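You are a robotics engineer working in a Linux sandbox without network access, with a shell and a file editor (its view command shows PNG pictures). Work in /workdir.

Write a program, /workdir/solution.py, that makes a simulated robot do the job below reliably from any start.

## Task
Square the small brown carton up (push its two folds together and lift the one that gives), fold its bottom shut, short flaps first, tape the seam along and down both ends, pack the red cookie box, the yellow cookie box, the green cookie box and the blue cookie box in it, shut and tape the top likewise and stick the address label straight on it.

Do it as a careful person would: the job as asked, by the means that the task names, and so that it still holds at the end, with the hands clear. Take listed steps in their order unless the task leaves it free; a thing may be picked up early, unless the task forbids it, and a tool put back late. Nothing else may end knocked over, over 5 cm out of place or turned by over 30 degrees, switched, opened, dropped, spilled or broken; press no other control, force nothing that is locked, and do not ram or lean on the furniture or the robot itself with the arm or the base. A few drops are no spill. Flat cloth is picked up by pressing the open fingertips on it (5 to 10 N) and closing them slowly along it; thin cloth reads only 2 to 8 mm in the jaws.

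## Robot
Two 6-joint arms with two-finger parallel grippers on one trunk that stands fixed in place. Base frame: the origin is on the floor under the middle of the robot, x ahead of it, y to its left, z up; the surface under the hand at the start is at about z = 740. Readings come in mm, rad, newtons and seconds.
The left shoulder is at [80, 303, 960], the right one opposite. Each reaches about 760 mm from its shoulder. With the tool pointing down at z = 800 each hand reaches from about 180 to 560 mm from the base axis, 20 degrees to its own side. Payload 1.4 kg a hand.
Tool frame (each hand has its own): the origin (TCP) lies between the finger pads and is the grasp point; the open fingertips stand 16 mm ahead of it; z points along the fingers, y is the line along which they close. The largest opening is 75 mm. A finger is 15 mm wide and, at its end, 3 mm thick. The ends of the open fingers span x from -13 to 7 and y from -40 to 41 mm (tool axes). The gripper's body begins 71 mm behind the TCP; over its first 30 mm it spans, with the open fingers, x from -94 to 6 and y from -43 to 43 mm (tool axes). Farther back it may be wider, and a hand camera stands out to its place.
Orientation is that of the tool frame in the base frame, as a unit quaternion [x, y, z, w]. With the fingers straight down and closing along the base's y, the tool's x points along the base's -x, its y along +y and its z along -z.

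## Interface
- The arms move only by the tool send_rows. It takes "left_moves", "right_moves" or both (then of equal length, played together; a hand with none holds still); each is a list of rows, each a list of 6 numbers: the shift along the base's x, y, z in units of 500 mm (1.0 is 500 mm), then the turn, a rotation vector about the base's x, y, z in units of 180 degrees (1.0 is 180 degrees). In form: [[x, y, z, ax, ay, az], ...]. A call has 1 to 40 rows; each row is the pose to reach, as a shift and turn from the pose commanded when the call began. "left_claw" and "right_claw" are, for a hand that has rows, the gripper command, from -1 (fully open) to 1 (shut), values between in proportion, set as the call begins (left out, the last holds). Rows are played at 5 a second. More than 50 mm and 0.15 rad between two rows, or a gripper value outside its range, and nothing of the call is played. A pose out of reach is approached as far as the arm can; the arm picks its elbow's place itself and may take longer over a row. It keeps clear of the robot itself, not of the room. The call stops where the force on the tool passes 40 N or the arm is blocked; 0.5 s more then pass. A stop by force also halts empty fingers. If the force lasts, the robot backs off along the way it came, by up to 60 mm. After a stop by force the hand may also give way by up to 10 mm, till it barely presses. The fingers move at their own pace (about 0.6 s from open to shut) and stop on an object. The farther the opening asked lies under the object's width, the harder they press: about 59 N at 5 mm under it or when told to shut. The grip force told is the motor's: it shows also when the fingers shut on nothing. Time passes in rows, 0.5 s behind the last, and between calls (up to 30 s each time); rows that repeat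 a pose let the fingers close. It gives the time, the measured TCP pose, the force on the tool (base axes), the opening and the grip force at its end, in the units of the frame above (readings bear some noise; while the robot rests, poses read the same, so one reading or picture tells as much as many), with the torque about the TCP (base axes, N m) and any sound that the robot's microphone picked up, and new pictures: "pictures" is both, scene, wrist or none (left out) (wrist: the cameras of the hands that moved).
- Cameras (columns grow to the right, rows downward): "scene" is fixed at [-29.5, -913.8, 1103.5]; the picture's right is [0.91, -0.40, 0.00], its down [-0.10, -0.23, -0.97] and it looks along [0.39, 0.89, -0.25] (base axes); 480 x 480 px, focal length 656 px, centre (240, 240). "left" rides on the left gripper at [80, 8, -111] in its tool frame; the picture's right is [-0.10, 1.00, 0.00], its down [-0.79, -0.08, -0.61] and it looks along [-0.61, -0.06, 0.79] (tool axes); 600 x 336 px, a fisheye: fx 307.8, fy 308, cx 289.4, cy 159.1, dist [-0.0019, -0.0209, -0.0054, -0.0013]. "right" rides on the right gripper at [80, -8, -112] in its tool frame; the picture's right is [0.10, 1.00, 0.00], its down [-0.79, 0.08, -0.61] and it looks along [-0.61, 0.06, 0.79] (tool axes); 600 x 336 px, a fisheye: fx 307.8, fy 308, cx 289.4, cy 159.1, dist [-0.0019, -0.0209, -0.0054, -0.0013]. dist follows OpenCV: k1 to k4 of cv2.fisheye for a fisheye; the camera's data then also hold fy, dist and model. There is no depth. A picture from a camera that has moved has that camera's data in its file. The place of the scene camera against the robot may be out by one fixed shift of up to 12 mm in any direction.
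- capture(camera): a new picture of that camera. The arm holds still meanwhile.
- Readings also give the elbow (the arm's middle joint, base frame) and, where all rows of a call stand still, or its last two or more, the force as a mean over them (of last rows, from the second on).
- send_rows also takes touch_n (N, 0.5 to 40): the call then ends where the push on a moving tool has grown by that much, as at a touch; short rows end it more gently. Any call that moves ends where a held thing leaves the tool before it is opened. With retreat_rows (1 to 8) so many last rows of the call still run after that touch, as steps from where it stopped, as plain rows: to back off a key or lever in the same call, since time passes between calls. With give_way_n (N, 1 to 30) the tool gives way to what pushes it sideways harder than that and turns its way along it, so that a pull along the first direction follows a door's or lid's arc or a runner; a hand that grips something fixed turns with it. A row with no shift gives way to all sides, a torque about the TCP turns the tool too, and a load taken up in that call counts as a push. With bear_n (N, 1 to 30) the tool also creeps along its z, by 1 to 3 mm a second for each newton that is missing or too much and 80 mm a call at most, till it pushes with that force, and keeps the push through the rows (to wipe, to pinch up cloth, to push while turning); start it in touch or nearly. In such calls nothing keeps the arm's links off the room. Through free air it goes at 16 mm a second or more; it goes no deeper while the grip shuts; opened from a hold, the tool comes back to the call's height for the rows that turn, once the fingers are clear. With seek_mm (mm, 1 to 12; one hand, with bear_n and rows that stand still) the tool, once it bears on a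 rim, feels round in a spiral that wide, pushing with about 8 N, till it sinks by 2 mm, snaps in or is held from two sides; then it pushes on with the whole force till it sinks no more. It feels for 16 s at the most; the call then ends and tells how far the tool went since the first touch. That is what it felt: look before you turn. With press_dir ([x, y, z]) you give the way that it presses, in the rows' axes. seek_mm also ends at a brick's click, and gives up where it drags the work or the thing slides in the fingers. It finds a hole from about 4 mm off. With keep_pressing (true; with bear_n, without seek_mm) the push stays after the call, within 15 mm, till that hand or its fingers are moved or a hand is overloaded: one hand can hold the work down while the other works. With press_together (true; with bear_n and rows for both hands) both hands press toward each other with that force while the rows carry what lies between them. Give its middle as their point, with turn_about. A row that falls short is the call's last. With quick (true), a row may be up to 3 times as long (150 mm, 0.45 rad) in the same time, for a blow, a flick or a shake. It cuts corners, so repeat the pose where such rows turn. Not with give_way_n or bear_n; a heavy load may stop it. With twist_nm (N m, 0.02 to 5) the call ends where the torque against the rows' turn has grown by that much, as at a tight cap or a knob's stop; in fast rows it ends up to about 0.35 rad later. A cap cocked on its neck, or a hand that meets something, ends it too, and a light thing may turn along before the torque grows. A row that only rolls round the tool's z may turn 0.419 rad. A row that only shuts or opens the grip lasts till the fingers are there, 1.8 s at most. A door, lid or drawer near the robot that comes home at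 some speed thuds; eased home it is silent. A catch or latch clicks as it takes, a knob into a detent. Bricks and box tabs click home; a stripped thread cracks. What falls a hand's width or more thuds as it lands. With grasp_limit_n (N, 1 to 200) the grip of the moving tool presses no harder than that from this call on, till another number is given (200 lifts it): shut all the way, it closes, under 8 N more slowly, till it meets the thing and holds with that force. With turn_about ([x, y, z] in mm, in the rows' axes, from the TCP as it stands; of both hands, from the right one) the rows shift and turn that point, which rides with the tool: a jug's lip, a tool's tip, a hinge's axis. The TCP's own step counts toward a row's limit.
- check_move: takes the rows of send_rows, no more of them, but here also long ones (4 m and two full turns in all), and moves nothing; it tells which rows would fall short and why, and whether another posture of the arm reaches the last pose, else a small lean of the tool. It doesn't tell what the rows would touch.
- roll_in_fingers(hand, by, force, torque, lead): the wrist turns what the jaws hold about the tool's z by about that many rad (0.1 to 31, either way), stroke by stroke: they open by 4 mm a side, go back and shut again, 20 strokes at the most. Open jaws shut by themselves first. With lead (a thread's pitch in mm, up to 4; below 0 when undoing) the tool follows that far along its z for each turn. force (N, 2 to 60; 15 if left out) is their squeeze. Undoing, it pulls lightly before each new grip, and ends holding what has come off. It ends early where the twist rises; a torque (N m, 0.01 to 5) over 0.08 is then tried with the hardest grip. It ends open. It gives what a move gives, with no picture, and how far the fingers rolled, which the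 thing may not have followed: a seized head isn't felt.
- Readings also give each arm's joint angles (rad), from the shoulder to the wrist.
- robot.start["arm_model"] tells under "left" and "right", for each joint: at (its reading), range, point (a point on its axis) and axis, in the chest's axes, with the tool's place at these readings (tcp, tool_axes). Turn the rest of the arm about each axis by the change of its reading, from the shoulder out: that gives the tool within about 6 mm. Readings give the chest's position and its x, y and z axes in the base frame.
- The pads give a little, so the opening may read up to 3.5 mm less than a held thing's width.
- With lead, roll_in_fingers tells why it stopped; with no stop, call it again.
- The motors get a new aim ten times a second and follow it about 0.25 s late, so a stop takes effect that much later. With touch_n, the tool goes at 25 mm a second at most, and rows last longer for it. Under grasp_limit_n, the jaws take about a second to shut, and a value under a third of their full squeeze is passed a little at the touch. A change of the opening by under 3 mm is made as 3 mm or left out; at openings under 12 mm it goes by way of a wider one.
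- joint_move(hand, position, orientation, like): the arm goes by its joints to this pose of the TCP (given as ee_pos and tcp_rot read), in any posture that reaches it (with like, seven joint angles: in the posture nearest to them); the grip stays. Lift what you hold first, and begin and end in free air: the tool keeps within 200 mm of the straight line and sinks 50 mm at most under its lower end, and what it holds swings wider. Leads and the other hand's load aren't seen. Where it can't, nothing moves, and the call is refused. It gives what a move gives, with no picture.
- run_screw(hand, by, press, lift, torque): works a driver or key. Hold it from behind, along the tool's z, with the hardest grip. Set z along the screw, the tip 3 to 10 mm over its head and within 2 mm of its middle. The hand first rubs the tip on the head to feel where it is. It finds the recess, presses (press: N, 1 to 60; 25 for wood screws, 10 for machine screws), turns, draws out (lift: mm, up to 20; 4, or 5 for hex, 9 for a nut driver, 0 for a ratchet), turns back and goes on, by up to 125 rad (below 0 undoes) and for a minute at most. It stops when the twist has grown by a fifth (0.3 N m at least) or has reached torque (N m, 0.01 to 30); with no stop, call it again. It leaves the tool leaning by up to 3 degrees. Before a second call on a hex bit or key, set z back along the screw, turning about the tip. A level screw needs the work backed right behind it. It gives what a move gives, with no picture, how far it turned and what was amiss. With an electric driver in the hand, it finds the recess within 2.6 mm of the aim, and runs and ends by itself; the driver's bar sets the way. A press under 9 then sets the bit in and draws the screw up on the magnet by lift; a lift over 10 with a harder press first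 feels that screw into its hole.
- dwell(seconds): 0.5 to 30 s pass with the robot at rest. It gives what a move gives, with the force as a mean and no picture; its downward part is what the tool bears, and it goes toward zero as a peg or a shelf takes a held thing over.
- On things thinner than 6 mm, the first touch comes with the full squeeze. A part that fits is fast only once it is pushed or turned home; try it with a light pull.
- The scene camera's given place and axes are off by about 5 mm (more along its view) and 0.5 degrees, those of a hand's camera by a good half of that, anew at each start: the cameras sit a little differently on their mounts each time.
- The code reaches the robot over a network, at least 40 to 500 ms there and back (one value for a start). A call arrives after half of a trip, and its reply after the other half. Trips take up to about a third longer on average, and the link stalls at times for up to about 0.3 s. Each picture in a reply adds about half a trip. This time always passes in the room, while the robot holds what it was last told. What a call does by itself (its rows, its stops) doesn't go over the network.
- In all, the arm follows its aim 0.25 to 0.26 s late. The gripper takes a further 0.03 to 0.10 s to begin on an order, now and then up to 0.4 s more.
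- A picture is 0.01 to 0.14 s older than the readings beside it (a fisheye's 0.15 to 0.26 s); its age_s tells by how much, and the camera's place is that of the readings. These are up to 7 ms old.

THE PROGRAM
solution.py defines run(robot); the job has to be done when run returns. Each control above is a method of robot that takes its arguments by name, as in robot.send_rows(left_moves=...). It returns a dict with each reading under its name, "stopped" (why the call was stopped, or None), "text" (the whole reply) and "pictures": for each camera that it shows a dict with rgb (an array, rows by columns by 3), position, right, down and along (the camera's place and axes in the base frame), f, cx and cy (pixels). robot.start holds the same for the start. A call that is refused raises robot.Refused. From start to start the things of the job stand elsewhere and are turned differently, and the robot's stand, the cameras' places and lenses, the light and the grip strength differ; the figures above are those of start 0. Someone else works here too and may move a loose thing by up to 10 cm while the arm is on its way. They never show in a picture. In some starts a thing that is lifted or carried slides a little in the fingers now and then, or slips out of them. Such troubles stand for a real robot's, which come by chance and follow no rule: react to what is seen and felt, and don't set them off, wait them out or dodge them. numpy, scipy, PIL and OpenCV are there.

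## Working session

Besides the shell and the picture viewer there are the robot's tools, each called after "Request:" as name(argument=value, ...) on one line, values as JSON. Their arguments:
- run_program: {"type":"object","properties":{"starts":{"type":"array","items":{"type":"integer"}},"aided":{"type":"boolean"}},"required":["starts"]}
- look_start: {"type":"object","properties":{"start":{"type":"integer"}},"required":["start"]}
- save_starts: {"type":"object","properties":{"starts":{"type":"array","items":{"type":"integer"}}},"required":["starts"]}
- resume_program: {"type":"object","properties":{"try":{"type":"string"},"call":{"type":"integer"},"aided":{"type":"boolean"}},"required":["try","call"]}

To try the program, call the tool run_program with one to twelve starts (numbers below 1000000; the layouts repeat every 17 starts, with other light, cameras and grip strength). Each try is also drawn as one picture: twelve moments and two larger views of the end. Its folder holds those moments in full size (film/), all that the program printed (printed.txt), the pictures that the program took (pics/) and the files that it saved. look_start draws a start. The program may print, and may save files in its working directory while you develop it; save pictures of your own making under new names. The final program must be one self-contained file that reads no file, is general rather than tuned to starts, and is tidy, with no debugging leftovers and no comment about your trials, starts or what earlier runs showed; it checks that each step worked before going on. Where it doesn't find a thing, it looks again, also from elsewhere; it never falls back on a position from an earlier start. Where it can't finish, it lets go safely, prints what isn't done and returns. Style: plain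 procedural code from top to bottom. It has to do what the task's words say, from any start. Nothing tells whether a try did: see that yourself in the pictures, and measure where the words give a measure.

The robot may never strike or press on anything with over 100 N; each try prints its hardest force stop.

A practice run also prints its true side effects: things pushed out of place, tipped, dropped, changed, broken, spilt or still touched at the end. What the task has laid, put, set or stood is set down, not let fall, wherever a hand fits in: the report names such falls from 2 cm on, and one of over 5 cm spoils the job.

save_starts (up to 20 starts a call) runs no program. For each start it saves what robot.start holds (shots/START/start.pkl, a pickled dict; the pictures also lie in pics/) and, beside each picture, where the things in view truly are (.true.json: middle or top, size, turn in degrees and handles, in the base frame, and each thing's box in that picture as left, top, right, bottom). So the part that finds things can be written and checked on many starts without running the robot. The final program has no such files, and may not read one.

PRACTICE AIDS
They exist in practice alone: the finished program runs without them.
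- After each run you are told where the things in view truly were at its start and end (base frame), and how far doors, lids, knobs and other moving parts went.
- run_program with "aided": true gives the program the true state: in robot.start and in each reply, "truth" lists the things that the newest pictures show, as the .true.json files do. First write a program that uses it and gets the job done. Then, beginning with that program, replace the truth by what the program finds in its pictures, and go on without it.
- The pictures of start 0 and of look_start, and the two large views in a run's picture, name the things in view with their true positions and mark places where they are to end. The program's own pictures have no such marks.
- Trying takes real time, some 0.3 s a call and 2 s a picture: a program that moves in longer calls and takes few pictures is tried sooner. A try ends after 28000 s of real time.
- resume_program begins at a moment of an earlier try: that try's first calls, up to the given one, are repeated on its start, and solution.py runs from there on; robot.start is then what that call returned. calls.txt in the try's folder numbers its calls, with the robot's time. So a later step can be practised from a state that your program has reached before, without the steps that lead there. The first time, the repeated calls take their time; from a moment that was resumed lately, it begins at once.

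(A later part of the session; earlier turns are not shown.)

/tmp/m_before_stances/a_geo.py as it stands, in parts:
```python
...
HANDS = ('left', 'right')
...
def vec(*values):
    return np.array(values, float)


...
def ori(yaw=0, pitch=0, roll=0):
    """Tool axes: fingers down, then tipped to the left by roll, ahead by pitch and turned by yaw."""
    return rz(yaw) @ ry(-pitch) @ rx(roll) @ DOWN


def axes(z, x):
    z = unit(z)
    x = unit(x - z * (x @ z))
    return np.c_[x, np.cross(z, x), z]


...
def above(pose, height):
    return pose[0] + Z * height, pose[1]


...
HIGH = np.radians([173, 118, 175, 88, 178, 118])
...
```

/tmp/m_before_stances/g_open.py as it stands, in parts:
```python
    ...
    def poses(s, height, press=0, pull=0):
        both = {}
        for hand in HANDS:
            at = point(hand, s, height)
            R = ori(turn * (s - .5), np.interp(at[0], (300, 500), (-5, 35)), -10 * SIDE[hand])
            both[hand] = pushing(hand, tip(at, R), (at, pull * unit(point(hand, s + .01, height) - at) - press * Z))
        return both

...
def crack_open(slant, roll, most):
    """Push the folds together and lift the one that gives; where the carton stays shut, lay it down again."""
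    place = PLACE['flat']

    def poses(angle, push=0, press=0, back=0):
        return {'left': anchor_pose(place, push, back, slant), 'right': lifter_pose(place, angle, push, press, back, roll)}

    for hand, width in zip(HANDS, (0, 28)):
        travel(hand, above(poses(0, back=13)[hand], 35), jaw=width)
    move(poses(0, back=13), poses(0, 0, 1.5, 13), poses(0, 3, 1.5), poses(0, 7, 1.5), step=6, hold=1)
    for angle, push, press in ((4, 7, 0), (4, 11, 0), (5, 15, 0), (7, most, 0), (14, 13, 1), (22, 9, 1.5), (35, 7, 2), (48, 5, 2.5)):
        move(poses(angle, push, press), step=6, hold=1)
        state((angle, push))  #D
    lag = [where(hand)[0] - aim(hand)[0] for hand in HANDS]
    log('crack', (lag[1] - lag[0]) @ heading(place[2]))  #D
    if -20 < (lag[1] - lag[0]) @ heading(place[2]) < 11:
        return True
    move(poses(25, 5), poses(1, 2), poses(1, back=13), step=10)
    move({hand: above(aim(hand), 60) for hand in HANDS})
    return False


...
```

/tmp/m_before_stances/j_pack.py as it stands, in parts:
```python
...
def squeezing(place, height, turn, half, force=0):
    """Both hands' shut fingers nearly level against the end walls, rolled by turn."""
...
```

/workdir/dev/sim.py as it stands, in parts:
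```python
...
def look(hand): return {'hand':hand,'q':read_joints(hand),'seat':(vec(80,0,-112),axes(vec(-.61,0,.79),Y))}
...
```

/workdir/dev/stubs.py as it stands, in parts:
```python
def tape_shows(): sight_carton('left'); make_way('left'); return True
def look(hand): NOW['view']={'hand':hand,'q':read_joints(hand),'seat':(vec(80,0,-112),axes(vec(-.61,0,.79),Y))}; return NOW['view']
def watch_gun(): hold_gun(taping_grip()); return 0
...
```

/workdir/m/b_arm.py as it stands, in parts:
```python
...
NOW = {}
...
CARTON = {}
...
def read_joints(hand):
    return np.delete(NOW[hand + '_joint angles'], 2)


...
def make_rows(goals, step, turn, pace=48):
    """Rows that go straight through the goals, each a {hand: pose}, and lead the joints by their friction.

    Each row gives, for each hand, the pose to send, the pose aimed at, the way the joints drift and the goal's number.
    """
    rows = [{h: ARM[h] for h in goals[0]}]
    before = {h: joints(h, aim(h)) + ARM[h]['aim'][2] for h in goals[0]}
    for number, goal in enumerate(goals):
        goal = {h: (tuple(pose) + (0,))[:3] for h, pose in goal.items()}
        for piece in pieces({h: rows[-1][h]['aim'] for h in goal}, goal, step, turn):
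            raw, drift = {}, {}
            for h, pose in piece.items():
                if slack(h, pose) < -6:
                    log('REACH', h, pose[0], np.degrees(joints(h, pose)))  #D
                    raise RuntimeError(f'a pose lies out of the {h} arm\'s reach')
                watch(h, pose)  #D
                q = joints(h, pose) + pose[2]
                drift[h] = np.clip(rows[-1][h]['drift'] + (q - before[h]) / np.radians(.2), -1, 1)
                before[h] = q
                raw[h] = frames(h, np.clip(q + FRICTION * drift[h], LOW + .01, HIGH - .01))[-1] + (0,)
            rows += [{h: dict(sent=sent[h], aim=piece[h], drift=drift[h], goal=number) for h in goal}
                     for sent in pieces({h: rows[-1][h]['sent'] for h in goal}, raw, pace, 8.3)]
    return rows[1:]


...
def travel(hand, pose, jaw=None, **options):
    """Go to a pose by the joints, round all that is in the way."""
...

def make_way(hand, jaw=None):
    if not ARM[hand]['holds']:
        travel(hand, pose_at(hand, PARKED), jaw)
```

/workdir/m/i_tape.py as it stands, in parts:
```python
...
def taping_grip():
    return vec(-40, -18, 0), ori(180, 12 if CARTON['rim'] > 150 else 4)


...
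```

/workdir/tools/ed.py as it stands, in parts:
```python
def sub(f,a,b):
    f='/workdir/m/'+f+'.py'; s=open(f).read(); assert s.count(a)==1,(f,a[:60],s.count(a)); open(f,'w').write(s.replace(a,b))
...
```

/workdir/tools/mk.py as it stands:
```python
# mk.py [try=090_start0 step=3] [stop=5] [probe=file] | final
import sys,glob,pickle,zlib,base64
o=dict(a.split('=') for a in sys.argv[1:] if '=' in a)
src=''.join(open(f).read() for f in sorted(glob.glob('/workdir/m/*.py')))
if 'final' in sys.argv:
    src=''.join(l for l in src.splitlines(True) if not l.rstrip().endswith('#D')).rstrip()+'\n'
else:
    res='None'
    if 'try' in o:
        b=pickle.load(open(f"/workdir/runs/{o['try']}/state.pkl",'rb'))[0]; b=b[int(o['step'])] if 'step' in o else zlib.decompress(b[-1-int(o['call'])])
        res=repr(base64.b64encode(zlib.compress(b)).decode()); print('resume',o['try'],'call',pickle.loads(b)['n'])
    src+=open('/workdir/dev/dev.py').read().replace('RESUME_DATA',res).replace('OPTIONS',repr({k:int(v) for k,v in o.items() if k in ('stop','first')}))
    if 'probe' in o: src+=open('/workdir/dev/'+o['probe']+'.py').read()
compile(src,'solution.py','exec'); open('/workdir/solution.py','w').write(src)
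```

```bash
cd /workdir && cat m/j_pack.py && cat m/z_run.py && sed -n 1,229p m/d_find.py
```

```text
# ---------------------------------------------------------------- turning the carton over and packing it

# Fingertips along, across and above the carton's middle, and the hand's roll, on the way down to a near or far corner.
WAYS_IN = {NEAR: ((28, 0, 219, 14), (42, -11, 140, 2), (50, -18, 90, 0), (52, -21, 60, 0), (53, -22, 32, 0)),
           FAR: ((28, 8, 219, 14), (42, 24, 140, 15), (50, 35, 90, 17), (52, 40, 62, 17), (53, 41, 42, 17))}
TURNING_PLACE = vec(425, 0, -90)
PACKING_PLACE = vec(362, 88, -124)


def squeezing(place, height, turn, half, force=0):
    """Both hands' shut fingers nearly level against the end walls, rolled by turn."""
    poses = {}
    for hand in HANDS:
        inward = heading(place[2]) * SIDE[hand]
        z = unit(inward + .22 * heading(place[2] + 90) - .19 * Z)
        point = spot(place, up=height) - inward * half
        R = rotation(-SIDE[hand] * z * np.radians(turn)) @ axes(z, -Z)
        poses[hand] = pushing(hand, tip(point, R), (point, force * inward))
    return poses


def turn_over():
    """Squeeze the carton between both hands, roll it over in the air and stand it on its taped bottom."""
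    place, end = sight_carton('right'), TURNING_PLACE
    for hand, pose in squeezing(place, 105, 105, 135).items():
        travel(hand, pose, jaw=0)
    move(squeezing(place, 105, 105, 108), step=6, hold=1)
    move(squeezing(place, 105, 105, 105, 8), step=1, hold=3)
    state('squeezed')  #D
    move(squeezing(end, 163, 105, 105, 8), step=12, hold=1)
    state('lifted')  #D
    if length(behind(where('left'), -16)[0] - behind(where('right'), -16)[0]) < 190:
        raise RuntimeError('the carton slid from between the hands')
    move(*[squeezing(end, 163, turn, 105, 8) for turn in range(75, -76, -30)], step=12, turn=5, hold=1)
    state('rolled')  #D
    move(squeezing(end, 70, -75, 105, 8), step=8, hold=2)
    state('down')  #D
    move(squeezing(end, 70, -75, 108), squeezing(end, 88, -75, 124), step=4)
    CARTON.update(rim=101, folds=[0, 0, 0, 0])
    set_carton(end)
    for hand in HANDS:
        make_way(hand)


def packing_poses(end, row):
    """The way down into the corner between two walls; the camera passes over the flap at that end."""
    place = felt_place('right')
    return [tip(spot(place, along if end == RIGHT else -along, across, up), rz(place[2]) @ rx(roll) @ ori(180 - end, PACK_PITCH))
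            for along, across, up, roll in WAYS_IN[row]]


def put_in(name, end, row):
    """Take a cookie box, lower it into a corner of the carton, let go, and see where it has got to."""
    if not take_cookie('left', name, next(packing_grips(name, PLACE[name], 4)), packing_poses(end, row)[0]):
        return
    poses = packing_poses(end, row)
    with suppress(Slipped):
        go('left', *poses[1:], step=14, turn=4, hold=2)
    log(name, truth(name)); state('in')  #D
    grip('left', 61)
    drop_load('left')
    go('left', *[pose for pose in poses[:0:-1] if pose[0][2] > aim('left')[0][2]], poses[0], step=14, turn=4, hold=1)
    PLACE[name], score = locate([look('left')], [(name, 44, 1, 0, 0, 10, 24)], spot(PLACE['carton']), 72, range(0, 180, 20))
    log(name, truth(name), score); state('out')  #D
    if score < .25:
        sight(name)


def pack():
    """Draw the carton to where the left hand reaches both its ends, and put the cookie boxes in."""
    corners = [(LEFT, NEAR), (LEFT, FAR), (RIGHT, NEAR), (RIGHT, FAR)]
    for _ in range(20):
        name = max((name for name in COOKIES if name in SOLID),
                   key=lambda name: (packable(name, PLACE[name], 4), any(cookie_grips('left', name, PLACE[name]))))
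        if not ARM['right']['holds']:
            make_way('left')
            sight_carton('right')
            hold_flap('right', FAR, 50)
            drag_carton('right', PACKING_PLACE)
            sight_carton('left')
        elif not packable(name, PLACE[name], 4):
            rearrange(name, lambda place, margin: packable(name, place, 4 + margin / 4))
        else:
            put_in(name, *corners[0])
            if name not in SOLID or box_distance(spot(PLACE[name]), block(PLACE['carton'], (0, 0, 0), (200, 150, 10))) < 0:
                SOLID.pop(name, None)
                del corners[0]
            if not corners:
                return
    raise RuntimeError(f'the {name} cookie box could not be packed')


STEPS = [('finding the things', survey), ('laying the carton straight', lay_flat_straight),
         ('squaring the carton up', square_up), ('standing it bottom up', stand_on_its_top),
         ('folding its bottom shut', fold_shut), ('taking the tape gun', take_gun), ('taping the bottom', tape_seam),
         ('laying the tape gun aside', park_gun), ('turning the carton over', turn_over), ('packing the cookie boxes', pack),
         ('folding the top shut', fold_shut), ('taking the tape gun again', take_gun), ('taping the top', tape_seam),
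         ('laying the tape gun down', lay_gun_down), ('sticking the label on', stick_label), ('putting the tape gun back', return_gun)]


def let_go(hand):
    """Set down what a hand carries, open it and draw it back."""
    if hand == 'right' and 'taken' in GUN and 'gun' not in SOLID and ARM[hand]['holds']:
        put_gun_down(GUN['taken'])
    elif len(ARM[hand]['load']):
        with suppress(RuntimeError):
            shift(hand, Z * (TABLE + 38 - aim(hand)[0][2]), touch_n=8)
    grip(hand, min(opening(hand) + 15, 75))
    drop_load(hand)
    go(hand, above(behind(aim(hand), 45), 25))


def run(robot):
    begin(robot)
    for number, (_, step) in enumerate(STEPS):
        try:
            step()
        except (RuntimeError, robot.Refused) as trouble:
            print(f'Stopped because {trouble}. Not done: ' + ', '.join(name for name, _ in STEPS[number:]) + '.')
            for hand in HANDS:
                with suppress(RuntimeError, robot.Refused):
                    let_go(hand)
            return
    print('The carton is packed, taped and labelled.')
# ---------------------------------------------------------------- finding the things

COOKIES = ('red', 'yellow', 'green', 'blue')
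SURE = .42


def flat_carton(place):
    """Boxes of the flat carton; the place is its middle, and its yaw points to the fold that gives."""
    boxes = [block(place, (u, 0, z), size) for u, z, size in (
        (-75, 1.5, (194, 250, 3)), (75, 9.7, (194, 250, 3)), (-75, 3, (200, 100, 6)), (75, 8.2, (200, 100, 6)))]
    return boxes + [(spot(place, u, 0, z), rz(place[2]) @ ry(-2), vec(72, 122, 1.5)) for u, z in ((-100, 7.1), (100, 4.1))]


def leaflet(place):
    """The leaning leaflet with its prop; the place is its middle, and its yaw points to its back."""
    return [(spot(place, 0, 0, 133), rz(place[2]) @ ry(36), vec(6, 215, 168)), block(place, (50, 0, 65), (100, 430, 130))]


def blocks(*parts):
    return lambda place: [block(place, centre, size) for centre, size in parts]


def red_of_gun(place):
    hub = [(spot(place, 35, 8, 55), rz(place[2] + yaw), vec(36.5, 15.1, 1)) for yaw in range(0, 180, 45)]
    return hub + [block(place, (-91, -18, 29), (124, 22, 26))]


def cookie_kinds(name):
    """How a cookie box looks with its print up, with its print down, on its side and on its end."""
    def kind(size, pattern):
        lengthwise, middle = vec(*size) == 84, Z * size[2] / 2
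        return dict(pattern=pattern + [(name, size[2], -.4, 0, (size[1] / 2 + 7) * s, 60, 8) for s in (1, -1)],
                    colour=name, shape=blocks((middle, np.where(lengthwise, 70, size))), bulk=blocks((middle, size)),
                    rest=blocks(*[(middle + 38.6 * s * lengthwise, np.where(lengthwise, 7, size)) for s in (1, -1)]),
                    searches=(22, 12, 7, 6), top=size[2], views=2)

    def ends(height, width):
        return [('brown', height, .4, 39 * s, 0, 4, width - 6) for s in (1, -1)]

    printed = [('grey', 38, 1.5, 0, 0, 44, 26)] + [(name, 38, 1, u, n, 10, 14) for u in (-28, 28) for n in (-18, 18)]
    return [kind((84, 54, 38), printed + ends(38, 54)),
            kind((84, 54, 38), [(name, 38, 3, 0, 0, 66, 50)] + ends(38, 54)),
            kind((84, 38, 54), [(name, 54, 3, 0, 0, 66, 34)] + ends(54, 38)),
            kind((54, 38, 84), [('brown', 84, 2, 0, 0, 50, 34), (name, 10, 2, 0, 0, 50, 34)])]


# How each thing looks: a pattern of patches to locate it, the colour and shape to fit, its other parts, its bulk.
KINDS = {
    'flat': dict(pattern=[('brown', 8, 2, 0, 0, 350, 250)] + [('brown', 8, -.2, 195 * s, 0, 30, 250) for s in (1, -1)]
                 + [('brown', 8, -.2, 0, 145 * s, 350, 30) for s in (1, -1)],
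                 colour='brown', shape=flat_carton, rest=blocks(), bulk=blocks(((0, 0, 6), (350, 250, 12)))),
    'gun': dict(pattern=[('red', 35, 2, -91, -18, 120, 20), ('red', 56, 2, 35, 8, 52, 52), ('red', 35, -.3, -175, -18, 20, 20)]
                + [('brown', 56, .3, 35 + u, 8 + n, 14, 14) for u, n in ((46, 0), (-46, 0), (0, 46), (0, -46))],
                colour='red', shape=red_of_gun, rest=blocks(((28, 8, 27), (124, 90, 53))),
                bulk=blocks(((-88, -18, 22), (132, 26, 44)), ((30, 8, 29), (122, 112, 58)), ((118, -35, 29), (72, 60, 58)))),
    'label': dict(pattern=[('pale', 75, 3, 0, 0, 112, 74), ('pale', 75, -1, 71, 0, 22, 110)]
                  + [('pale', 75, -1, 14, 49 * s, 88, 16) for s in (1, -1)] + [('grey', 75, 1, 26, 0, 116, 116)],
                  colour='pale', shape=blocks(((0, 0, 75), (114, 76, .2))), rest=blocks(),
                  bulk=blocks(((26, 0, 37), (118, 120, 75)), ((0, 0, 75), (114, 76, 2)))),
    'leaflet': dict(pattern=[('brown', z, w, u, n, 30, b) for z, u, row in ((190, 41, (155, 50, -55, -160)), (115, -13, (155, 50, -55)),
                                                                          (40, -68, (102, -104)))
                             for middle in row for w, n, b in ((1, middle, 50), (-.4, middle - 55, 16), (-.4, middle + 55, 16))],
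                    bulk=leaflet),
    **{name: cookie_kinds(name)[0] for name in COOKIES},
}


def put(name, place):
    PLACE[name] = vec(place[0], place[1], wrap(place[2]))
    SOLID[name] = KINDS[name]['bulk'](place)


def around(name):
    """Boxes of all other things."""
    return [box for other in set(SOLID) - {name, 'table', 'unknown', 'wall'} for box in SOLID[other]]


def fitted(name, kind, views, place):
    """The place near this one at which a thing of this kind fits the views, and how well."""
    kind = {'spread': (10, 10, 10), 'searches': (22, 12, 6, 4), **kind}
    share = 1
    if 'shape' in kind:
        place, share = fit(views, kind['colour'], kind['shape'], np.r_[place, 0][:len(kind['spread'])], vec(*kind['spread']),
                           lambda x: kind['rest'](x) + around(name), kind['searches'])
    log(name, kind.get('top', ''), place, share, miss(name, place))  #D
    return place, share


def confirm(name, views, place, sure=SURE):
    """Note where a thing is, if it shows in the views at about this place."""
    place, share = fitted(name, KINDS[name], views, place)
    if share > sure:
        put(name, place)
    return share > sure


def find(name, kinds, views, centre, radius, yaws):
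    """Note where a thing is and which of these kinds it looks like; False if it does not show."""
    best = 0
    for kind in kinds:
        place, score = locate(views, kind['pattern'], centre, radius, yaws)
        if score < .45 - .25 * (name == 'carton') or len(kinds) > 1: log('score', name, place, score)  #D
        if score > kind.get('least', .2):
            place, share = fitted(name, kind, views, place)
            if share > SURE and share + score > best:
                best, KINDS[name] = share + score, kind
                put(name, place)
    return best > 0


def calibrate(views, place):
    """Find the joint offsets and camera mounts with which all views agree on the flat carton."""
    def shape(x):
        for hand, part in zip(HANDS, x[3:].reshape(2, -1)):
            q = solve(hand, vec(350, 300 * SIDE[hand], 850), DOWN)
            base = frames(hand, q)[-1][0] - frames(hand, q + part[:6])[-1][0] + part[12:]
            ARM[hand].update(offset=part[:6].copy(), mount=part[6:12].copy(), base=base)
        return flat_carton(x)

    per_arm = np.r_[np.radians([.7, .7, .7, 2.5, 2.5, 2.5]), 2, 2, 2, np.radians([.3, .3, .3]), 2.5, 2.5, 2.5]
    x, share = fit(views, 'brown', shape, np.r_[place, np.zeros(30)], np.r_[30, 30, 8, per_arm, per_arm],
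                   lambda x: SOLID['trunk'], (45, 25, 12, 6, 4))
    shape(x)
    for hand in HANDS:
        ARM[hand]['aim'] = where(hand) + (0,)
    return x[:3], share


def right_way_round(views, place):
    """The flat carton's place or its half turn, whichever has the dark slots between the upper flaps."""
    def slot_light(place):
        points = np.array([[spot(place, u, s * n, 10) for u in range(-33, -16, 2)] for s in (1, -1) for n in range(58, 118, 6)])
        lines = np.concatenate([sample(view['light'], at)[sample(view['open'], at).min(1) > .99]
                                for view in views for at in [pixels(view, points)]])
        return (lines.min(1) - lines.max(1)).sum() / (len(lines) + 1)

    return min((place, place + (0, 0, 180)), key=slot_light)


def sweep(hand):
    """Views of this hand's side of the table from high up."""
    views = []
    for swing, reach, yaw in ((25, 270, 95), (25, 270, 25), (-5, 260, -5), (-5, 400, -5), (-35, 400, -35), (-45, 280, -45)):
        travel(hand, (shoulder(hand) + heading(SIDE[hand] * swing) * reach + Z * 5, ori(SIDE[hand] * yaw)), jaw=75, hold=1)
        views.append(look(hand))
    return views


def table_views(hands):
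    views = []
    for hand in hands:
        for other in set(hands) - {hand}:
            make_way(other)
        for x, y in ((300, 430), (520, 350), (520, 80), (330, 120)):
            views += look_from(hand, vec(x, y * SIDE[hand], TABLE), vec(-100, 0, 330))
    return views


def near_views(target, hands, fewest):
    """Yields a growing list of views that the nearest of these hands takes of a point."""
    hand, *others = sorted(hands, key=lambda hand: length(target - shoulder(hand)))
    for other in others:
        make_way(other)
    views = []
    for turn in (0, 60, -60):
        views += look_from(hand, target, heading(yaw_of(shoulder(hand) - target) + turn) * 130 + Z * 300, earlier=views)
        if views and (len(views) >= fewest or turn < 0):
            yield views


def sight(name, yaws=range(0, 360, 5), hands=HANDS):
    """Look at a thing again with a free hand: from near by, from elsewhere and at last all over the table."""
    hands = [hand for hand in hands if not ARM[hand]['holds']]
    kinds = cookie_kinds(name) if name in COOKIES else [KINDS[name]]
    for lost in (False, True):
        place = locate(table_views(hands), kinds[0]['pattern'], (400, 50), 640, yaws)[0] if lost else PLACE[name]
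        target = spot(place, up=kinds[0].get('top', 0) * .6)
        if any(find(name, kinds, views, target, 150, yaws) for views in near_views(target, hands, kinds[0].get('views', 1))):
            return PLACE[name]
    raise RuntimeError(f'the {name} was not found')


def survey():
    """Look the table over, calibrate both arms on the flat carton and note where everything lies."""
    SOLID['unknown'] = [block((0, 0, 0), (0, 0, 45), (3000, 3000, 90))]
    SOLID['unknown'] += [leaflet((*heading(yaw)[:2] * 620, yaw))[0] for yaw in (-20, 15, 50)]
    views = []
    for hand in reversed(HANDS):
        make_way(OTHER[hand])
        views += sweep(hand)
    place, score = locate(views, KINDS['flat']['pattern'], (400, 100), 320, range(0, 180, 4))
    if score < .3:
        raise RuntimeError('the flat carton was not found')
    middle = spot(place)
    for hand in HANDS:
        qs = np.concatenate([viewpoints(hand, middle, middle + heading(yaw) * 150 + Z * 290, 70)[0] for yaw in range(0, 360, 72)])
        chosen = [read_joints(hand)]
        for _ in range(9):
            chosen.append(qs[length((qs[:, None] - chosen) * (1, 1, 1, 1, 1, .5)).min(1).argmax()])
        for q in sorted(chosen[1:], key=lambda q: q[5]):
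            if route(hand, joints(hand, aim(hand)), q, 75, 20):
                travel(hand, pose_at(hand, q), hold=1)
                views.append(look(hand))
        make_way(hand)
    place, share = calibrate(views, right_way_round(views, calibrate(views, place)[0]))
    log('cal', place, share, miss('flat', place))  #D
    for h in HANDS: log(h, np.degrees(ARM[h]['offset']), ARM[h]['base'], ARM[h]['mount'][:3], np.degrees(ARM[h]['mount'][3:]))  #D
    put('flat', place)
    for name in ('leaflet', 'gun', 'label') + COOKIES:
        PLACE[name] = place
        yaws = PLACE['leaflet'][2] + np.arange(-85, 86, 5) if name == 'label' else range(0, 360, 5)
        if not find(name, [KINDS[name]], views, (400, 50), 640, yaws):
            sight(name, yaws)
    del SOLID['unknown']
    mark_table()


def mark_table():
    """Note the part of the table that may be used: it runs along the leaflet and reaches as far as the things lie."""
    boxes = [box for name in PLACE for box in SOLID[name]]
    near, right, _ = ((mark_points(boxes, edge_marks(boxes))[0] - spot(PLACE['leaflet'])) @ rz(PLACE['leaflet'][2])).min(0)
    ROOM['top'] = block(PLACE['leaflet'], (near / 2, right + 520, 0), (-near, 1040, 2000))
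    GUN['home'] = PLACE['gun']


def on_table(place):
    return -box_distance(spot(place), ROOM['top'])
```

```bash
cd /workdir && tools/fin 147_start113 147_start101 2>&1 | tail -2; ls runs | tail -5
```

```text
147_start113
147_start114
147_start115
147_start116
147_start117
```

View /workdir/view/a.png

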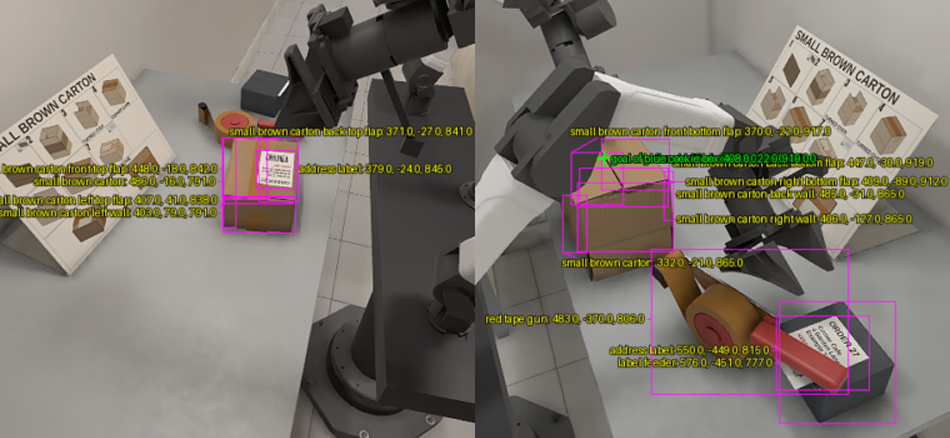

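```bash
cd /workdir && tail -42 runs/147_start113/log.txt | cut -c1-260; cat m/k_label.py
```

```text
#499 !  heard: rip, rip
#500 seat (array([-1.3, 1.3, 1. ]), np.float64(0.1)) [1.4 0.2 -2.2]
#500 (88, 11.5, 40, 0, 7.5) rol [90 2 8] true [93 0 13] e40 t92 c [408 -22] -87
#502 seat (array([-1.5, 1.4, 1.4]), np.float64(0.2)) [1.2 0.3 -1.8]
#502 (118, -16, 39, 0, 0) rol [121 -2 -13] true [123 -4 -11] e39 t92 c [408 -22] -87
#502 plans [(11, 0), (9, 0), (8, 0), (8, 0), (6, 2)]
#504 seat (array([-1.6, 1.3, 1.5]), np.float64(0.2)) [1.1 0.2 -1.7]
#504 (118, -16, 30, 0, 0) rol [121 0 -12] true [124 -1 -12] e31 t92 c [408 -22] -87
#506 ? every row is in reach
#508 !  heard: rip
#509 seat (array([-0.9, 0.8, 1. ]), np.float64(0.1)) [1.8 -0.3 -2.1]
#509 (114.5, -16, 30, -4, 0) rol [108 5 -18] true [117 6 -18] e29 t91 c [408 -22] -87
#511 seat (array([-0.7, -0.2, 0.4]), np.float64(0.1)) [2. -1.3 -2.7]
#511 (114.5, -35, 29, -4, 0) rol [108 4 -31] true [117 4 -31] e28 t91 c [408 -22] -87
#513 seat (array([-0.8, 0.1, 0.8]), np.float64(0.1)) [1.9 -1. -2.3]
#513 (114.5, -54, 28, -4, 0) rol [109 0 -50] true [115 0 -49] e26 t92 c [408 -22] -87
#514 !  heard: snap, rip
#515 seat (array([-1.3, 0.7, 1. ]), np.float64(0.1)) [1.4 -0.4 -2.2]
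#515 (114.5, -54, 40, -4, 0) rol [109 0 -61] true [117 0 -60] e38 t92 c [408 -22] -87
#517 seat (array([-0.7, 0.4, 1. ]), np.float64(0.1)) [2. -0.7 -2.1]
#517 (130, -54, 42, 0, 0) rol [133 -1 -52] true [137 -4 -52] e43 t92 c [408 -22] -87
#520 !  heard: snap
#521 seat (array([-0.9, 0.1, 1.1]), np.float64(0.1)) [1.8 -1. -2.1]
#521 (-130, 55, 60, 0, 0) rol [-126 -2 54] true [-122 -1 60] e60 t93 c [410 -22] -86
#525 carton 101 [410. -23.4 -85.3 2.1] 0.97 miss [0.5 -0.9 1.1]
#525 tape 0.89 0.43
#526 == 13 laying the tape gun down t 1080 cpu 59
#530 gun down [575.8 -320.6 -68.4] [568. -319. 769.] y-68.0 t0
#530 == 14 sticking the label on t 1093 cpu 59
#533 label  [427.9 -417.6 -14.2] 1.00 miss [1.9 0.4 -0.2]
#536 label  [426.4 -417.4 -14.3] 1.00 miss [0.4 0.6 -0.3]
#541 peeled [413. -413. 916.] y-105.0 t47
#545 carton 101 [410.2 -25. -86.4 2. ] 0.97 miss [0.7 -2.5 -0. ]
#550 hangs [2.6 -1.7 0.8 9.9] 0.85 [377. 48. 914.] y3.0 t52 (array([409.5, -22.5, 791. ]), np.float64(-86.33581567925928))
#554 laid [379. -24. 845.] y3.0 t1 (array([409.5, -22.5, 791. ]), np.float64(-86.33581567925928))
#561 carton 101 [411. -21.9 -86.3 1.7] 0.97 miss [2. 0.6 0.3]
#561 pressed [1.9 -0.1 -1. ] 1.00 [379. -24. 845.] y3.0 t0 (array([409. , -22.5, 791. ]), np.float64(-86.6169942086694))
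#562 == 15 putting the tape gun back t 1181 cpu 61
#565 gun  [572.8 -319. 292.3] 0.78 miss [4.8 -0. 0.3]
#567 gun  [571.6 -318.4 -67.6] 0.79 miss [3.6 0.6 0.4]
#572 dragged gun [476.4 -251.3 1. ] [477. -252. 769.] y0.0 t0
#575 gun  [481.4 -251.5 0.6] 0.87 miss [4.4 0.5 0.6]
# ---------------------------------------------------------------- the label

def label_pose(hand, point, yaw, slope, seat=(0, 0, 0)):
    """Pose that pinches the label's free end at this point; the label runs on toward the yaw and slopes down.

    seat is how the label is shifted and turned in the fingers.
    """
    R = rz(yaw) @ ry(slope)
    return tip(point - R @ vec(*seat[:2], 0), R @ rz(-seat[2]) @ axes(X, -SIDE[hand] * Y))


def peel_label():
    """Pinch the label's free end and peel it off the feeder; gives the hand that did."""
    def pose(hand):
        return label_pose(hand, spot(PLACE['label'], -42, 0, 75), PLACE['label'][2], 40)

    for _ in range(4):
        place = sight('label', PLACE['label'][2] + np.arange(-60, 61, 4))
        hand = max(HANDS, key=lambda hand: slack(hand, pose(hand)))
        make_way(OTHER[hand])
        travel(hand, above(behind(pose(hand), 40), 30), jaw=44, hold=1)
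        if confirm('label', [look(hand)], place):
            go(hand, behind(pose(hand), 30), pose(hand), step=15, hold=2)
            grip(hand, 16)
            grip(hand, 0)
            go(hand, above(pose(hand), 75), step=8)
            go(hand, above(pose(hand), 130))
            ARM[hand]['load'] = np.array([(x, -12 * SIDE[hand], z, 25) for x in (-20, 20) for z in (55, 95)])
            log('peeled', truth('label'))  #D
            return hand
    raise RuntimeError('the label could not be taken')


def lay_label(hand):
    """Touch the label's hanging end down on the carton, lower the rest and draw the fingers out; False if it is not held."""
    def pose(rise, slope, up=0, back=0):
        place, arm = PLACE['carton'], 97 * heading(rise)
        point = spot(place, SIDE[hand] * (59 - arm[0] - back), -27, CARTON['rim'] + 3 + arm[1] + up)
        return label_pose(hand, point, place[2] + 90 - 90 * SIDE[hand], slope, seat)

    def hanging(x):
        p, R = behind(where(hand), -16)
        R = R @ axes(X, -SIDE[hand] * Y).T @ rz(x[2]) @ ry(x[3])
        return [(p + R @ vec(42 + x[0], x[1], 0), R, vec(57, 38, .1))]

    seat = vec(0, 0, 0, 11)
    sight_carton(OTHER[hand])
    make_way(OTHER[hand])
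    travel(hand, pose(51, 40, 30, -50), hold=1)
    drop_load(hand)
    SOLID['hanging'] = hanging(seat)
    views = look_from(OTHER[hand], hanging(seat)[0][0], vec(0, -110 * SIDE[hand], 220), 40)
    del SOLID['hanging']
    make_way(OTHER[hand])
    if views:
        seat, share = fit(views, 'grey', hanging, seat, vec(4, 4, 5, 2), lambda x: [])
        log('hangs', seat, share, truth('label'), tcarton())  #D
        if share < .25:
            return False
    go(hand, pose(51, 40, 20), *[pose(*point) for point in ((51, 40), (40, 38), (25, 35), (12, 32), (4, 30))], step=6, hold=2)
    go(hand, pose(4, 30, 7, -4), jaw=16, hold=2)
    go(hand, pose(4, 30, 7, 36), step=4)
    go(hand, pose(4, 30, 60, 50))
    log('laid', truth('label'), tcarton())  #D
    return True


def press_label(hand):
    """Press the label down spot by spot."""
    place = PLACE['carton']
    poses = []
    for along in range(-48, 49, 24):
        pose = tip(spot(place, along * -SIDE[hand], -31, CARTON['rim'] + 4), ori(place[2] + 90 - 90 * SIDE[hand], 20))
        poses += [above(pose, 20), pose] + [leaning(hand, pose, 6)] * 3 + [above(pose, 20)] * 2
    travel(hand, poses[0], jaw=44)
    go(hand, *poses, step=12)
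    place = sight_carton(hand)
    label, share = fit([NOW['view']], 'grey', blocks(((0, -31, CARTON['rim'] + 3), (114, 76, .2))), place, vec(10, 10, 6), blocks())
    log('pressed', label - place, share, truth('label'), tcarton())  #D
    make_way(hand)
    if share < .25 or abs(label[2] - place[2]) > 10:
        raise RuntimeError('the label does not lie straight on the carton')


def stick_label():
    for _ in range(3):
        with suppress(Slipped):
            hand = peel_label()
            if lay_label(hand):
                return press_label(hand)
        for hand in HANDS:
            grip(hand, 75)
            drop_load(hand)
    raise RuntimeError('the label did not come along')
```

```bash
cd /workdir && cat > /tmp/e.py <<'EOF'
exec(open('tools/ed.py').read())
sub('m/i_tape.py', "ori(180, 12 if CARTON['rim'] > 150 else 4)", "ori(180, 9 if CARTON['rim'] > 150 else 1)")
sub('m/b_arm.py', "LOW + .01, HIGH - .01", "LOW + .026, HIGH - .026")
sub('m/b_arm.py', '''def make_way(hand, jaw=None):''', '''def travel_both(poses, jaws=(0, 0)):
    """Take both hands to their poses, first the one that has last looked at the work."""
    for hand, jaw in sorted(zip(HANDS, jaws), key=lambda pair: pair[0] != NOW['view']['hand']):
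        travel(hand, poses[hand], jaw)


def make_way(hand, jaw=None):''')
sub('m/g_open.py', '''    for hand in HANDS:
        travel(hand, poses(0, 45)[hand], jaw=0)
''', '''    travel_both(poses(0, 45))
''')
sub('m/g_open.py', '''    for hand, width in zip(HANDS, (0, 28)):
        travel(hand, above(poses(0, back=13)[hand], 35), jaw=width)
''', '''    travel_both({hand: above(pose, 35) for hand, pose in poses(0, back=13).items()}, (0, 28))
''')
sub('m/j_pack.py', '''    for hand, pose in squeezing(place, 105, 105, 135).items():
        travel(hand, pose, jaw=0)
''', '''    travel_both(squeezing(place, 105, 105, 135))
''')
EOF
python3 /tmp/e.py; grep -n "def look" -A22 m/c_eye.py | head -40; cat dev/sim.py | head -120
```

```text
78:def look(hand):
79-    NOW['view'] = develop(hand, ask('capture', camera=hand)['pictures'][hand])
80-    return NOW['view']
81-
82-
83-def viewpoints(hand, target, wish, spread, room=30):
84-    """Joint angles, well clear of everything, that put the camera near the point wish with the target in sight."""
85-    dice = np.random.default_rng(0)
86-    found = []
87-    for at in wish + dice.normal(0, spread, (500, 3)) * dice.uniform(.2, 1, (500, 1)):
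88-        ray = ry(-dice.uniform(18, 27)) @ rx(dice.uniform(-18, 18))
89-        R = axes(target - at, dice.normal(size=3)) @ ray.T
90-        q = joints(hand, (at - R @ vec(80, 0, -112), R))
91-        if np.minimum(q - LOW, HIGH - q).min() > .1:
92-            found.append(np.r_[q, length(at - wish)])
93-    found = np.array(found).reshape(-1, 7)
94-    found = found[clearance(hand, found[:, :6], 75) > room]
95-    return found[:, :6], found[:, 6]
96-
97-
98:def look_from(hand, target, offset, spread=60, earlier=()):
99-    """Views of the target from about this offset, crosswise to the earlier ones: one, or none if the arm cannot get there."""
100-    qs, miss = viewpoints(hand, target, target + offset, spread)
101-    alike = sum(np.abs(pose_at(hand, qs)[1][..., 1] @ eye(view)[1][:, 0]) for view in earlier)
102-    cost = miss + 25 * length(qs - read_joints(hand)) + 160 * alike
103-    for q in qs[np.argsort(cost)[:3]]:
104-        if route(hand, joints(hand, aim(hand)), q, 75, 12):
105-            travel(hand, pose_at(hand, q), jaw=None if ARM[hand]['holds'] else 75, hold=1)
106-            return [look(hand)]
107-    return []
108-
109-
110-def first_hit(origin, points, boxes):
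111-    """For the rays from origin through the points: the first box met (-1 for none), and how far along (1 = the point)."""
112-    reach = np.full((len(boxes) + 1, len(points)), 1e9)
113-    for k, (centre, R, half) in enumerate(boxes):
114-        start, step = (origin - centre) @ R, (points - origin) @ R + 1e-9
115-        a, b = (-half - start) / step, (half - start) / step
116-        near, far = np.minimum(a, b).max(1), np.maximum(a, b).min(1)
117-        reach[k + 1] = np.where((near < far) & (near > 0), near, np.inf)
# kinematic dry run: python3 dev/sim.py LAYOUTS SEEDS [first step] ; reports planning failures and brushes with foreign things
import os; os.environ['OMP_NUM_THREADS']=os.environ['OPENBLAS_NUM_THREADS']='1'
exec(open('/workdir/dev/off.py').read())
sys.path.insert(0,'/workdir/tools'); from lay import layout
K={0:((336,10,260),(644,86,0),(442,-260,20)),1:((410,12,269),(756,-2,5),0),3:((329,1,274),(672,10,5),(358,-278,15)),4:((440,-45,259),(812,-130,5),0),5:((408,51,296),(752,158,5),0),
6:((435,70,273),(696,162,10),0),7:((276,22,265),(672,-30,5),0),8:((391,99,96),(800,-38,5),0),9:((276,77,291),(704,126,0),0),10:((264,9,274),(628,-14,10),0),13:((299,-49,267),(636,-74,0),0),
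16:((455,9,265),(840,-70,0),(485,-319,7)),11:(0,(750,0,0),0),12:((440,30,270),(790,0,5),0),14:(0,(680,0,5),(380,-250,10)),15:((420,0,178),(780,0,5),0),2:((230,250,315),(567,513,45),0)}
if os.path.exists('/workdir/dev/K.py'): exec(open('/workdir/dev/K.py').read())
OUT=[]; dice=None
def world(s,seed):
    global dice
    dice=np.random.default_rng(s*1000+seed); setup(); T=layout(s); f,l,g=K[s]
    def t(k,d=0): return (*T[k]['centre'][:2],T[k]['yaw']+d)
    P=dict(flat=f or (*spot(t('small brown carton'),75)[:2],t('small brown carton')[2]),leaflet=l,gun=g or t('red tape gun'),label=t('address label',90),**{c:t(c+' cookie box') for c in COOKIES})
    base=dice.normal(0,15,2)*(seed>0)
    for k,p in P.items(): put(k,vec(*p)+(*base,0))
    for k in P if seed else ():
        p=PLACE[k]
        def gap():
            pts=mark_points(SOLID[k],edge_marks(SOLID[k]))[0]; return min(box_distance(pts,b).min() for b in around(k) if b is not SOLID['trunk'][0])
        g0=gap()
        for _ in range(30):
            put(k,p+dice.normal(0,1,3)*((25,25,60) if k in COOKIES else (10,30,2) if k=='leaflet' else (15,15,5)))
            if gap()>=min(12,g0) and g0>0: break
        else: put(k,p)
    mark_table()
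    for h in HANDS:
        offs(h,np.radians(dice.normal(0,1,6)*(.3,.3,.4,2.8,1.6,2))*(seed>0))
        ARM[h].update(aim=home(h)+(0,),sent=home(h)+(0,))
def offs(h,o):
    q=solve(h,vec(350,300*SIDE[h],850),DOWN); ARM[h].update(offset=o,base=frames(h,q)[-1][0]-frames(h,q+o)[-1][0])
def stack(): return [f.name for f in traceback.extract_stack() if '/m/' in f.filename]
OWN=dict(draw=COOKIES+('gun',),take_cookie=COOKIES,rearrange=COOKIES,draw_cookie=COOKIES,grasp_gun=('gun',),drag_gun=('gun',),leave_gun=('gun',),take_gun=('gun',),put_gun_down=('gun',),peel_label=('label',))
class Sim:
    def check_move(self,**a): DEV['track']={}; return dict(stopped=None,text='')
    def send_rows(self,**a):
        st=stack(); r={k:v for k,v in NOW.items() if k.startswith(('left_','right_','t'))}; r.update(stopped=None,text='',heard='rip snap'); r.pop('truth',0)
        for h in HANDS:
            if h+'_moves' in a:
                p,R,_=ARM[h]['sent']; row=np.array(a[h+'_moves'][-1]); p=p+row[:3]*500; R=rotation(row[3:]*np.pi)@R
                r[h+'_ee_pos']=p; r[h+'_tcp_rot']=Rotation.from_matrix(R).as_quat()
                if h in DEV['track']: r[h+'_joint angles']=np.insert(joints(h,DEV['track'][h][-1]),2,0)
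            if h+'_claw' in a: r[h+'_opening']=max((1-a[h+'_claw'])*37.5,54 if 'take_cookie' in st else 22 if 'grasp_gun' in st else 2)
        for h,L in DEV['track'].items():
            q=np.array([joints(h,p) for p in L]); w=r[h+'_opening']; names=list(SOLID)+['arm']; free='travel' in st
            own=() if free else ('flat','carton','table')+sum((OWN.get(f,()) for f in st),())
            g={k:round(float(clearance(h,q,w,[x for x in names if x!=k]).min())) for k in SOLID if k not in own}
            g={k:v for k,v in g.items() if v<THR}; m=np.degrees(np.minimum(q-LOW,HIGH-q).min(0))
            if len(g)>4: g={'self':min(g.values())}
            if m.min()<0: g['J%d'%(m.argmin()+1)]=round(m.min())
            if g: OUT.append('%s%s %s %s'%([f for f in st if f not in('go','move','ask','travel','shift','grip')][-1],'*'*free,h[0],','.join('%s=%d'%x for x in g.items())))
        DEV['track']={}
        return r
THR=int(os.environ.get('THR',2)); VERB=os.environ.get('V')
def watch(h,pose): DEV['track'].setdefault(h,[]).append(pose)
def log(*a):
    if VERB and a[0] not in('   r','!','?') or a[0] in('NO WAY','REACH'): OUT.append(' '.join(map(fmt,a)))
def look(hand): return {'hand':hand,'q':read_joints(hand),'seat':(vec(80,0,-112),axes(vec(-.61,0,.79),Y))}
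def confirm(name,views,place,*a): put(name,place[:3]+dice.normal(0,1,3)*(2,2,.7)); return True
def find(name,kinds,views,*a): return confirm(name,views,PLACE[name])
def fit(views,colour,shape,start,*a): return vec(*start),1
def locate(views,pattern,centre,*a): return vec(*centre[:2],0),1
def share_of(*a,**k): return 1
_fold=fold_shut
def fold_shut():
    _fold(); set_carton(PLACE['carton']+(-6,0,-3.5)+dice.normal(0,1,3)*(4,3,2))
STEPS=[(n,fold_shut if f is _fold else f) for n,f in STEPS]
if os.path.exists('/workdir/dev/stubs.py'): exec(open('/workdir/dev/stubs.py').read())
def one(a):
    OUT.clear(); world(*a); ROBOT['link']=Sim(); DEV.update(dry=True,track={},n=0); t=time.time()
    for h in HANDS: NOW[h+'_joint angles']=np.insert(joints(h,aim(h)),2,0)
    try:
        for k,(_,f) in list(enumerate(STEPS))[1:int(os.environ.get('STOP',99))]: f()
        res='ok'
    except RuntimeError as e: res='FAIL %d %s %s'%(k,e,[f.name for f in traceback.extract_tb(e.__traceback__)][2:4])
    return '%d.%d %s n%d %.0fs | %s'%(*a,res,DEV['n'],time.time()-t,('\n   ' if VERB else '; ').join(dict.fromkeys(OUT)))
if __name__=='__main__':
    import multiprocessing as mp
    with mp.Pool(2) as p:
        for r in p.imap(one,[(s,k) for s in eval(sys.argv[1]) for k in eval(sys.argv[2])]): print(r if VERB else r[:330],flush=True)Traceback (most recent call last):
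  File "/tmp/e.py", line 2, in <module>
    sub('m/i_tape.py', "ori(180, 12 if CARTON['rim'] > 150 else 4)", "ori(180, 9 if CARTON['rim'] > 150 else 1)")
    ~~~^^^^^^^^^^^^^^^^^^^^^^^^^^^^^^^^^^^^^^^^^^^^^^^^^^^^^^^^^^^^^^^^^^^^^^^^^^^^^^^^^^^^^^^^^^^^^^^^^^^^^^^^^^
  File "<string>", line 2, in sub
FileNotFoundError: [Errno 2] No such file or directory: '/workdir/m/m/i_tape.py.py'
```

```bash
cd /workdir && sed -i "s#'m/\([a-z_]*\)\.py'#'\1'#" /tmp/e.py && python3 /tmp/e.py && cat dev/stubs.py && python3 - <<'EOF'
s=open('/workdir/dev/sim.py').read()
s=s.replace("def look(hand): return {'hand':hand,'q':read_joints(hand),'seat':(vec(80,0,-112),axes(vec(-.61,0,.79),Y))}","def look(hand): NOW['view']={'hand':hand,'q':read_joints(hand),'seat':(vec(80,0,-112),axes(vec(-.61,0,.79),Y))}; return NOW['view']")
open('/workdir/dev/sim.py','w').write(s)
EOF
time python3 dev/sim.py "[0,3,4,8,13,16]" "[3]"
```

```text
def tape_shows(): sight_carton('left'); make_way('left'); return True
def look(hand): NOW['view']={'hand':hand,'q':read_joints(hand),'seat':(vec(80,0,-112),axes(vec(-.61,0,.79),Y))}; return NOW['view']
def watch_gun(): hold_gun(taping_grip()); return 0
def unrolled(): return True
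0.3 ok n379 26s | 
3.3 ok n366 22s | 
4.3 ok n399 20s | 
8.3 ok n387 21s | 
13.3 ok n368 17s | 
16.3 ok n386 19s | turn_over r gun=-1; turn_over r gun=-3
real	1m6.381s
user	2m0.531s
sys	0m3.141s
```

```bash
cd /workdir
python3 tools/mk.py && (nohup python3 dev/sim.py "[0,1,3,4,5,6,7,8,9,10,11,12,13,14,15,16]" "[10,11,12,13,14,15]" > /tmp/sim148.txt 2>&1 &)
```

```text
(no output)
```

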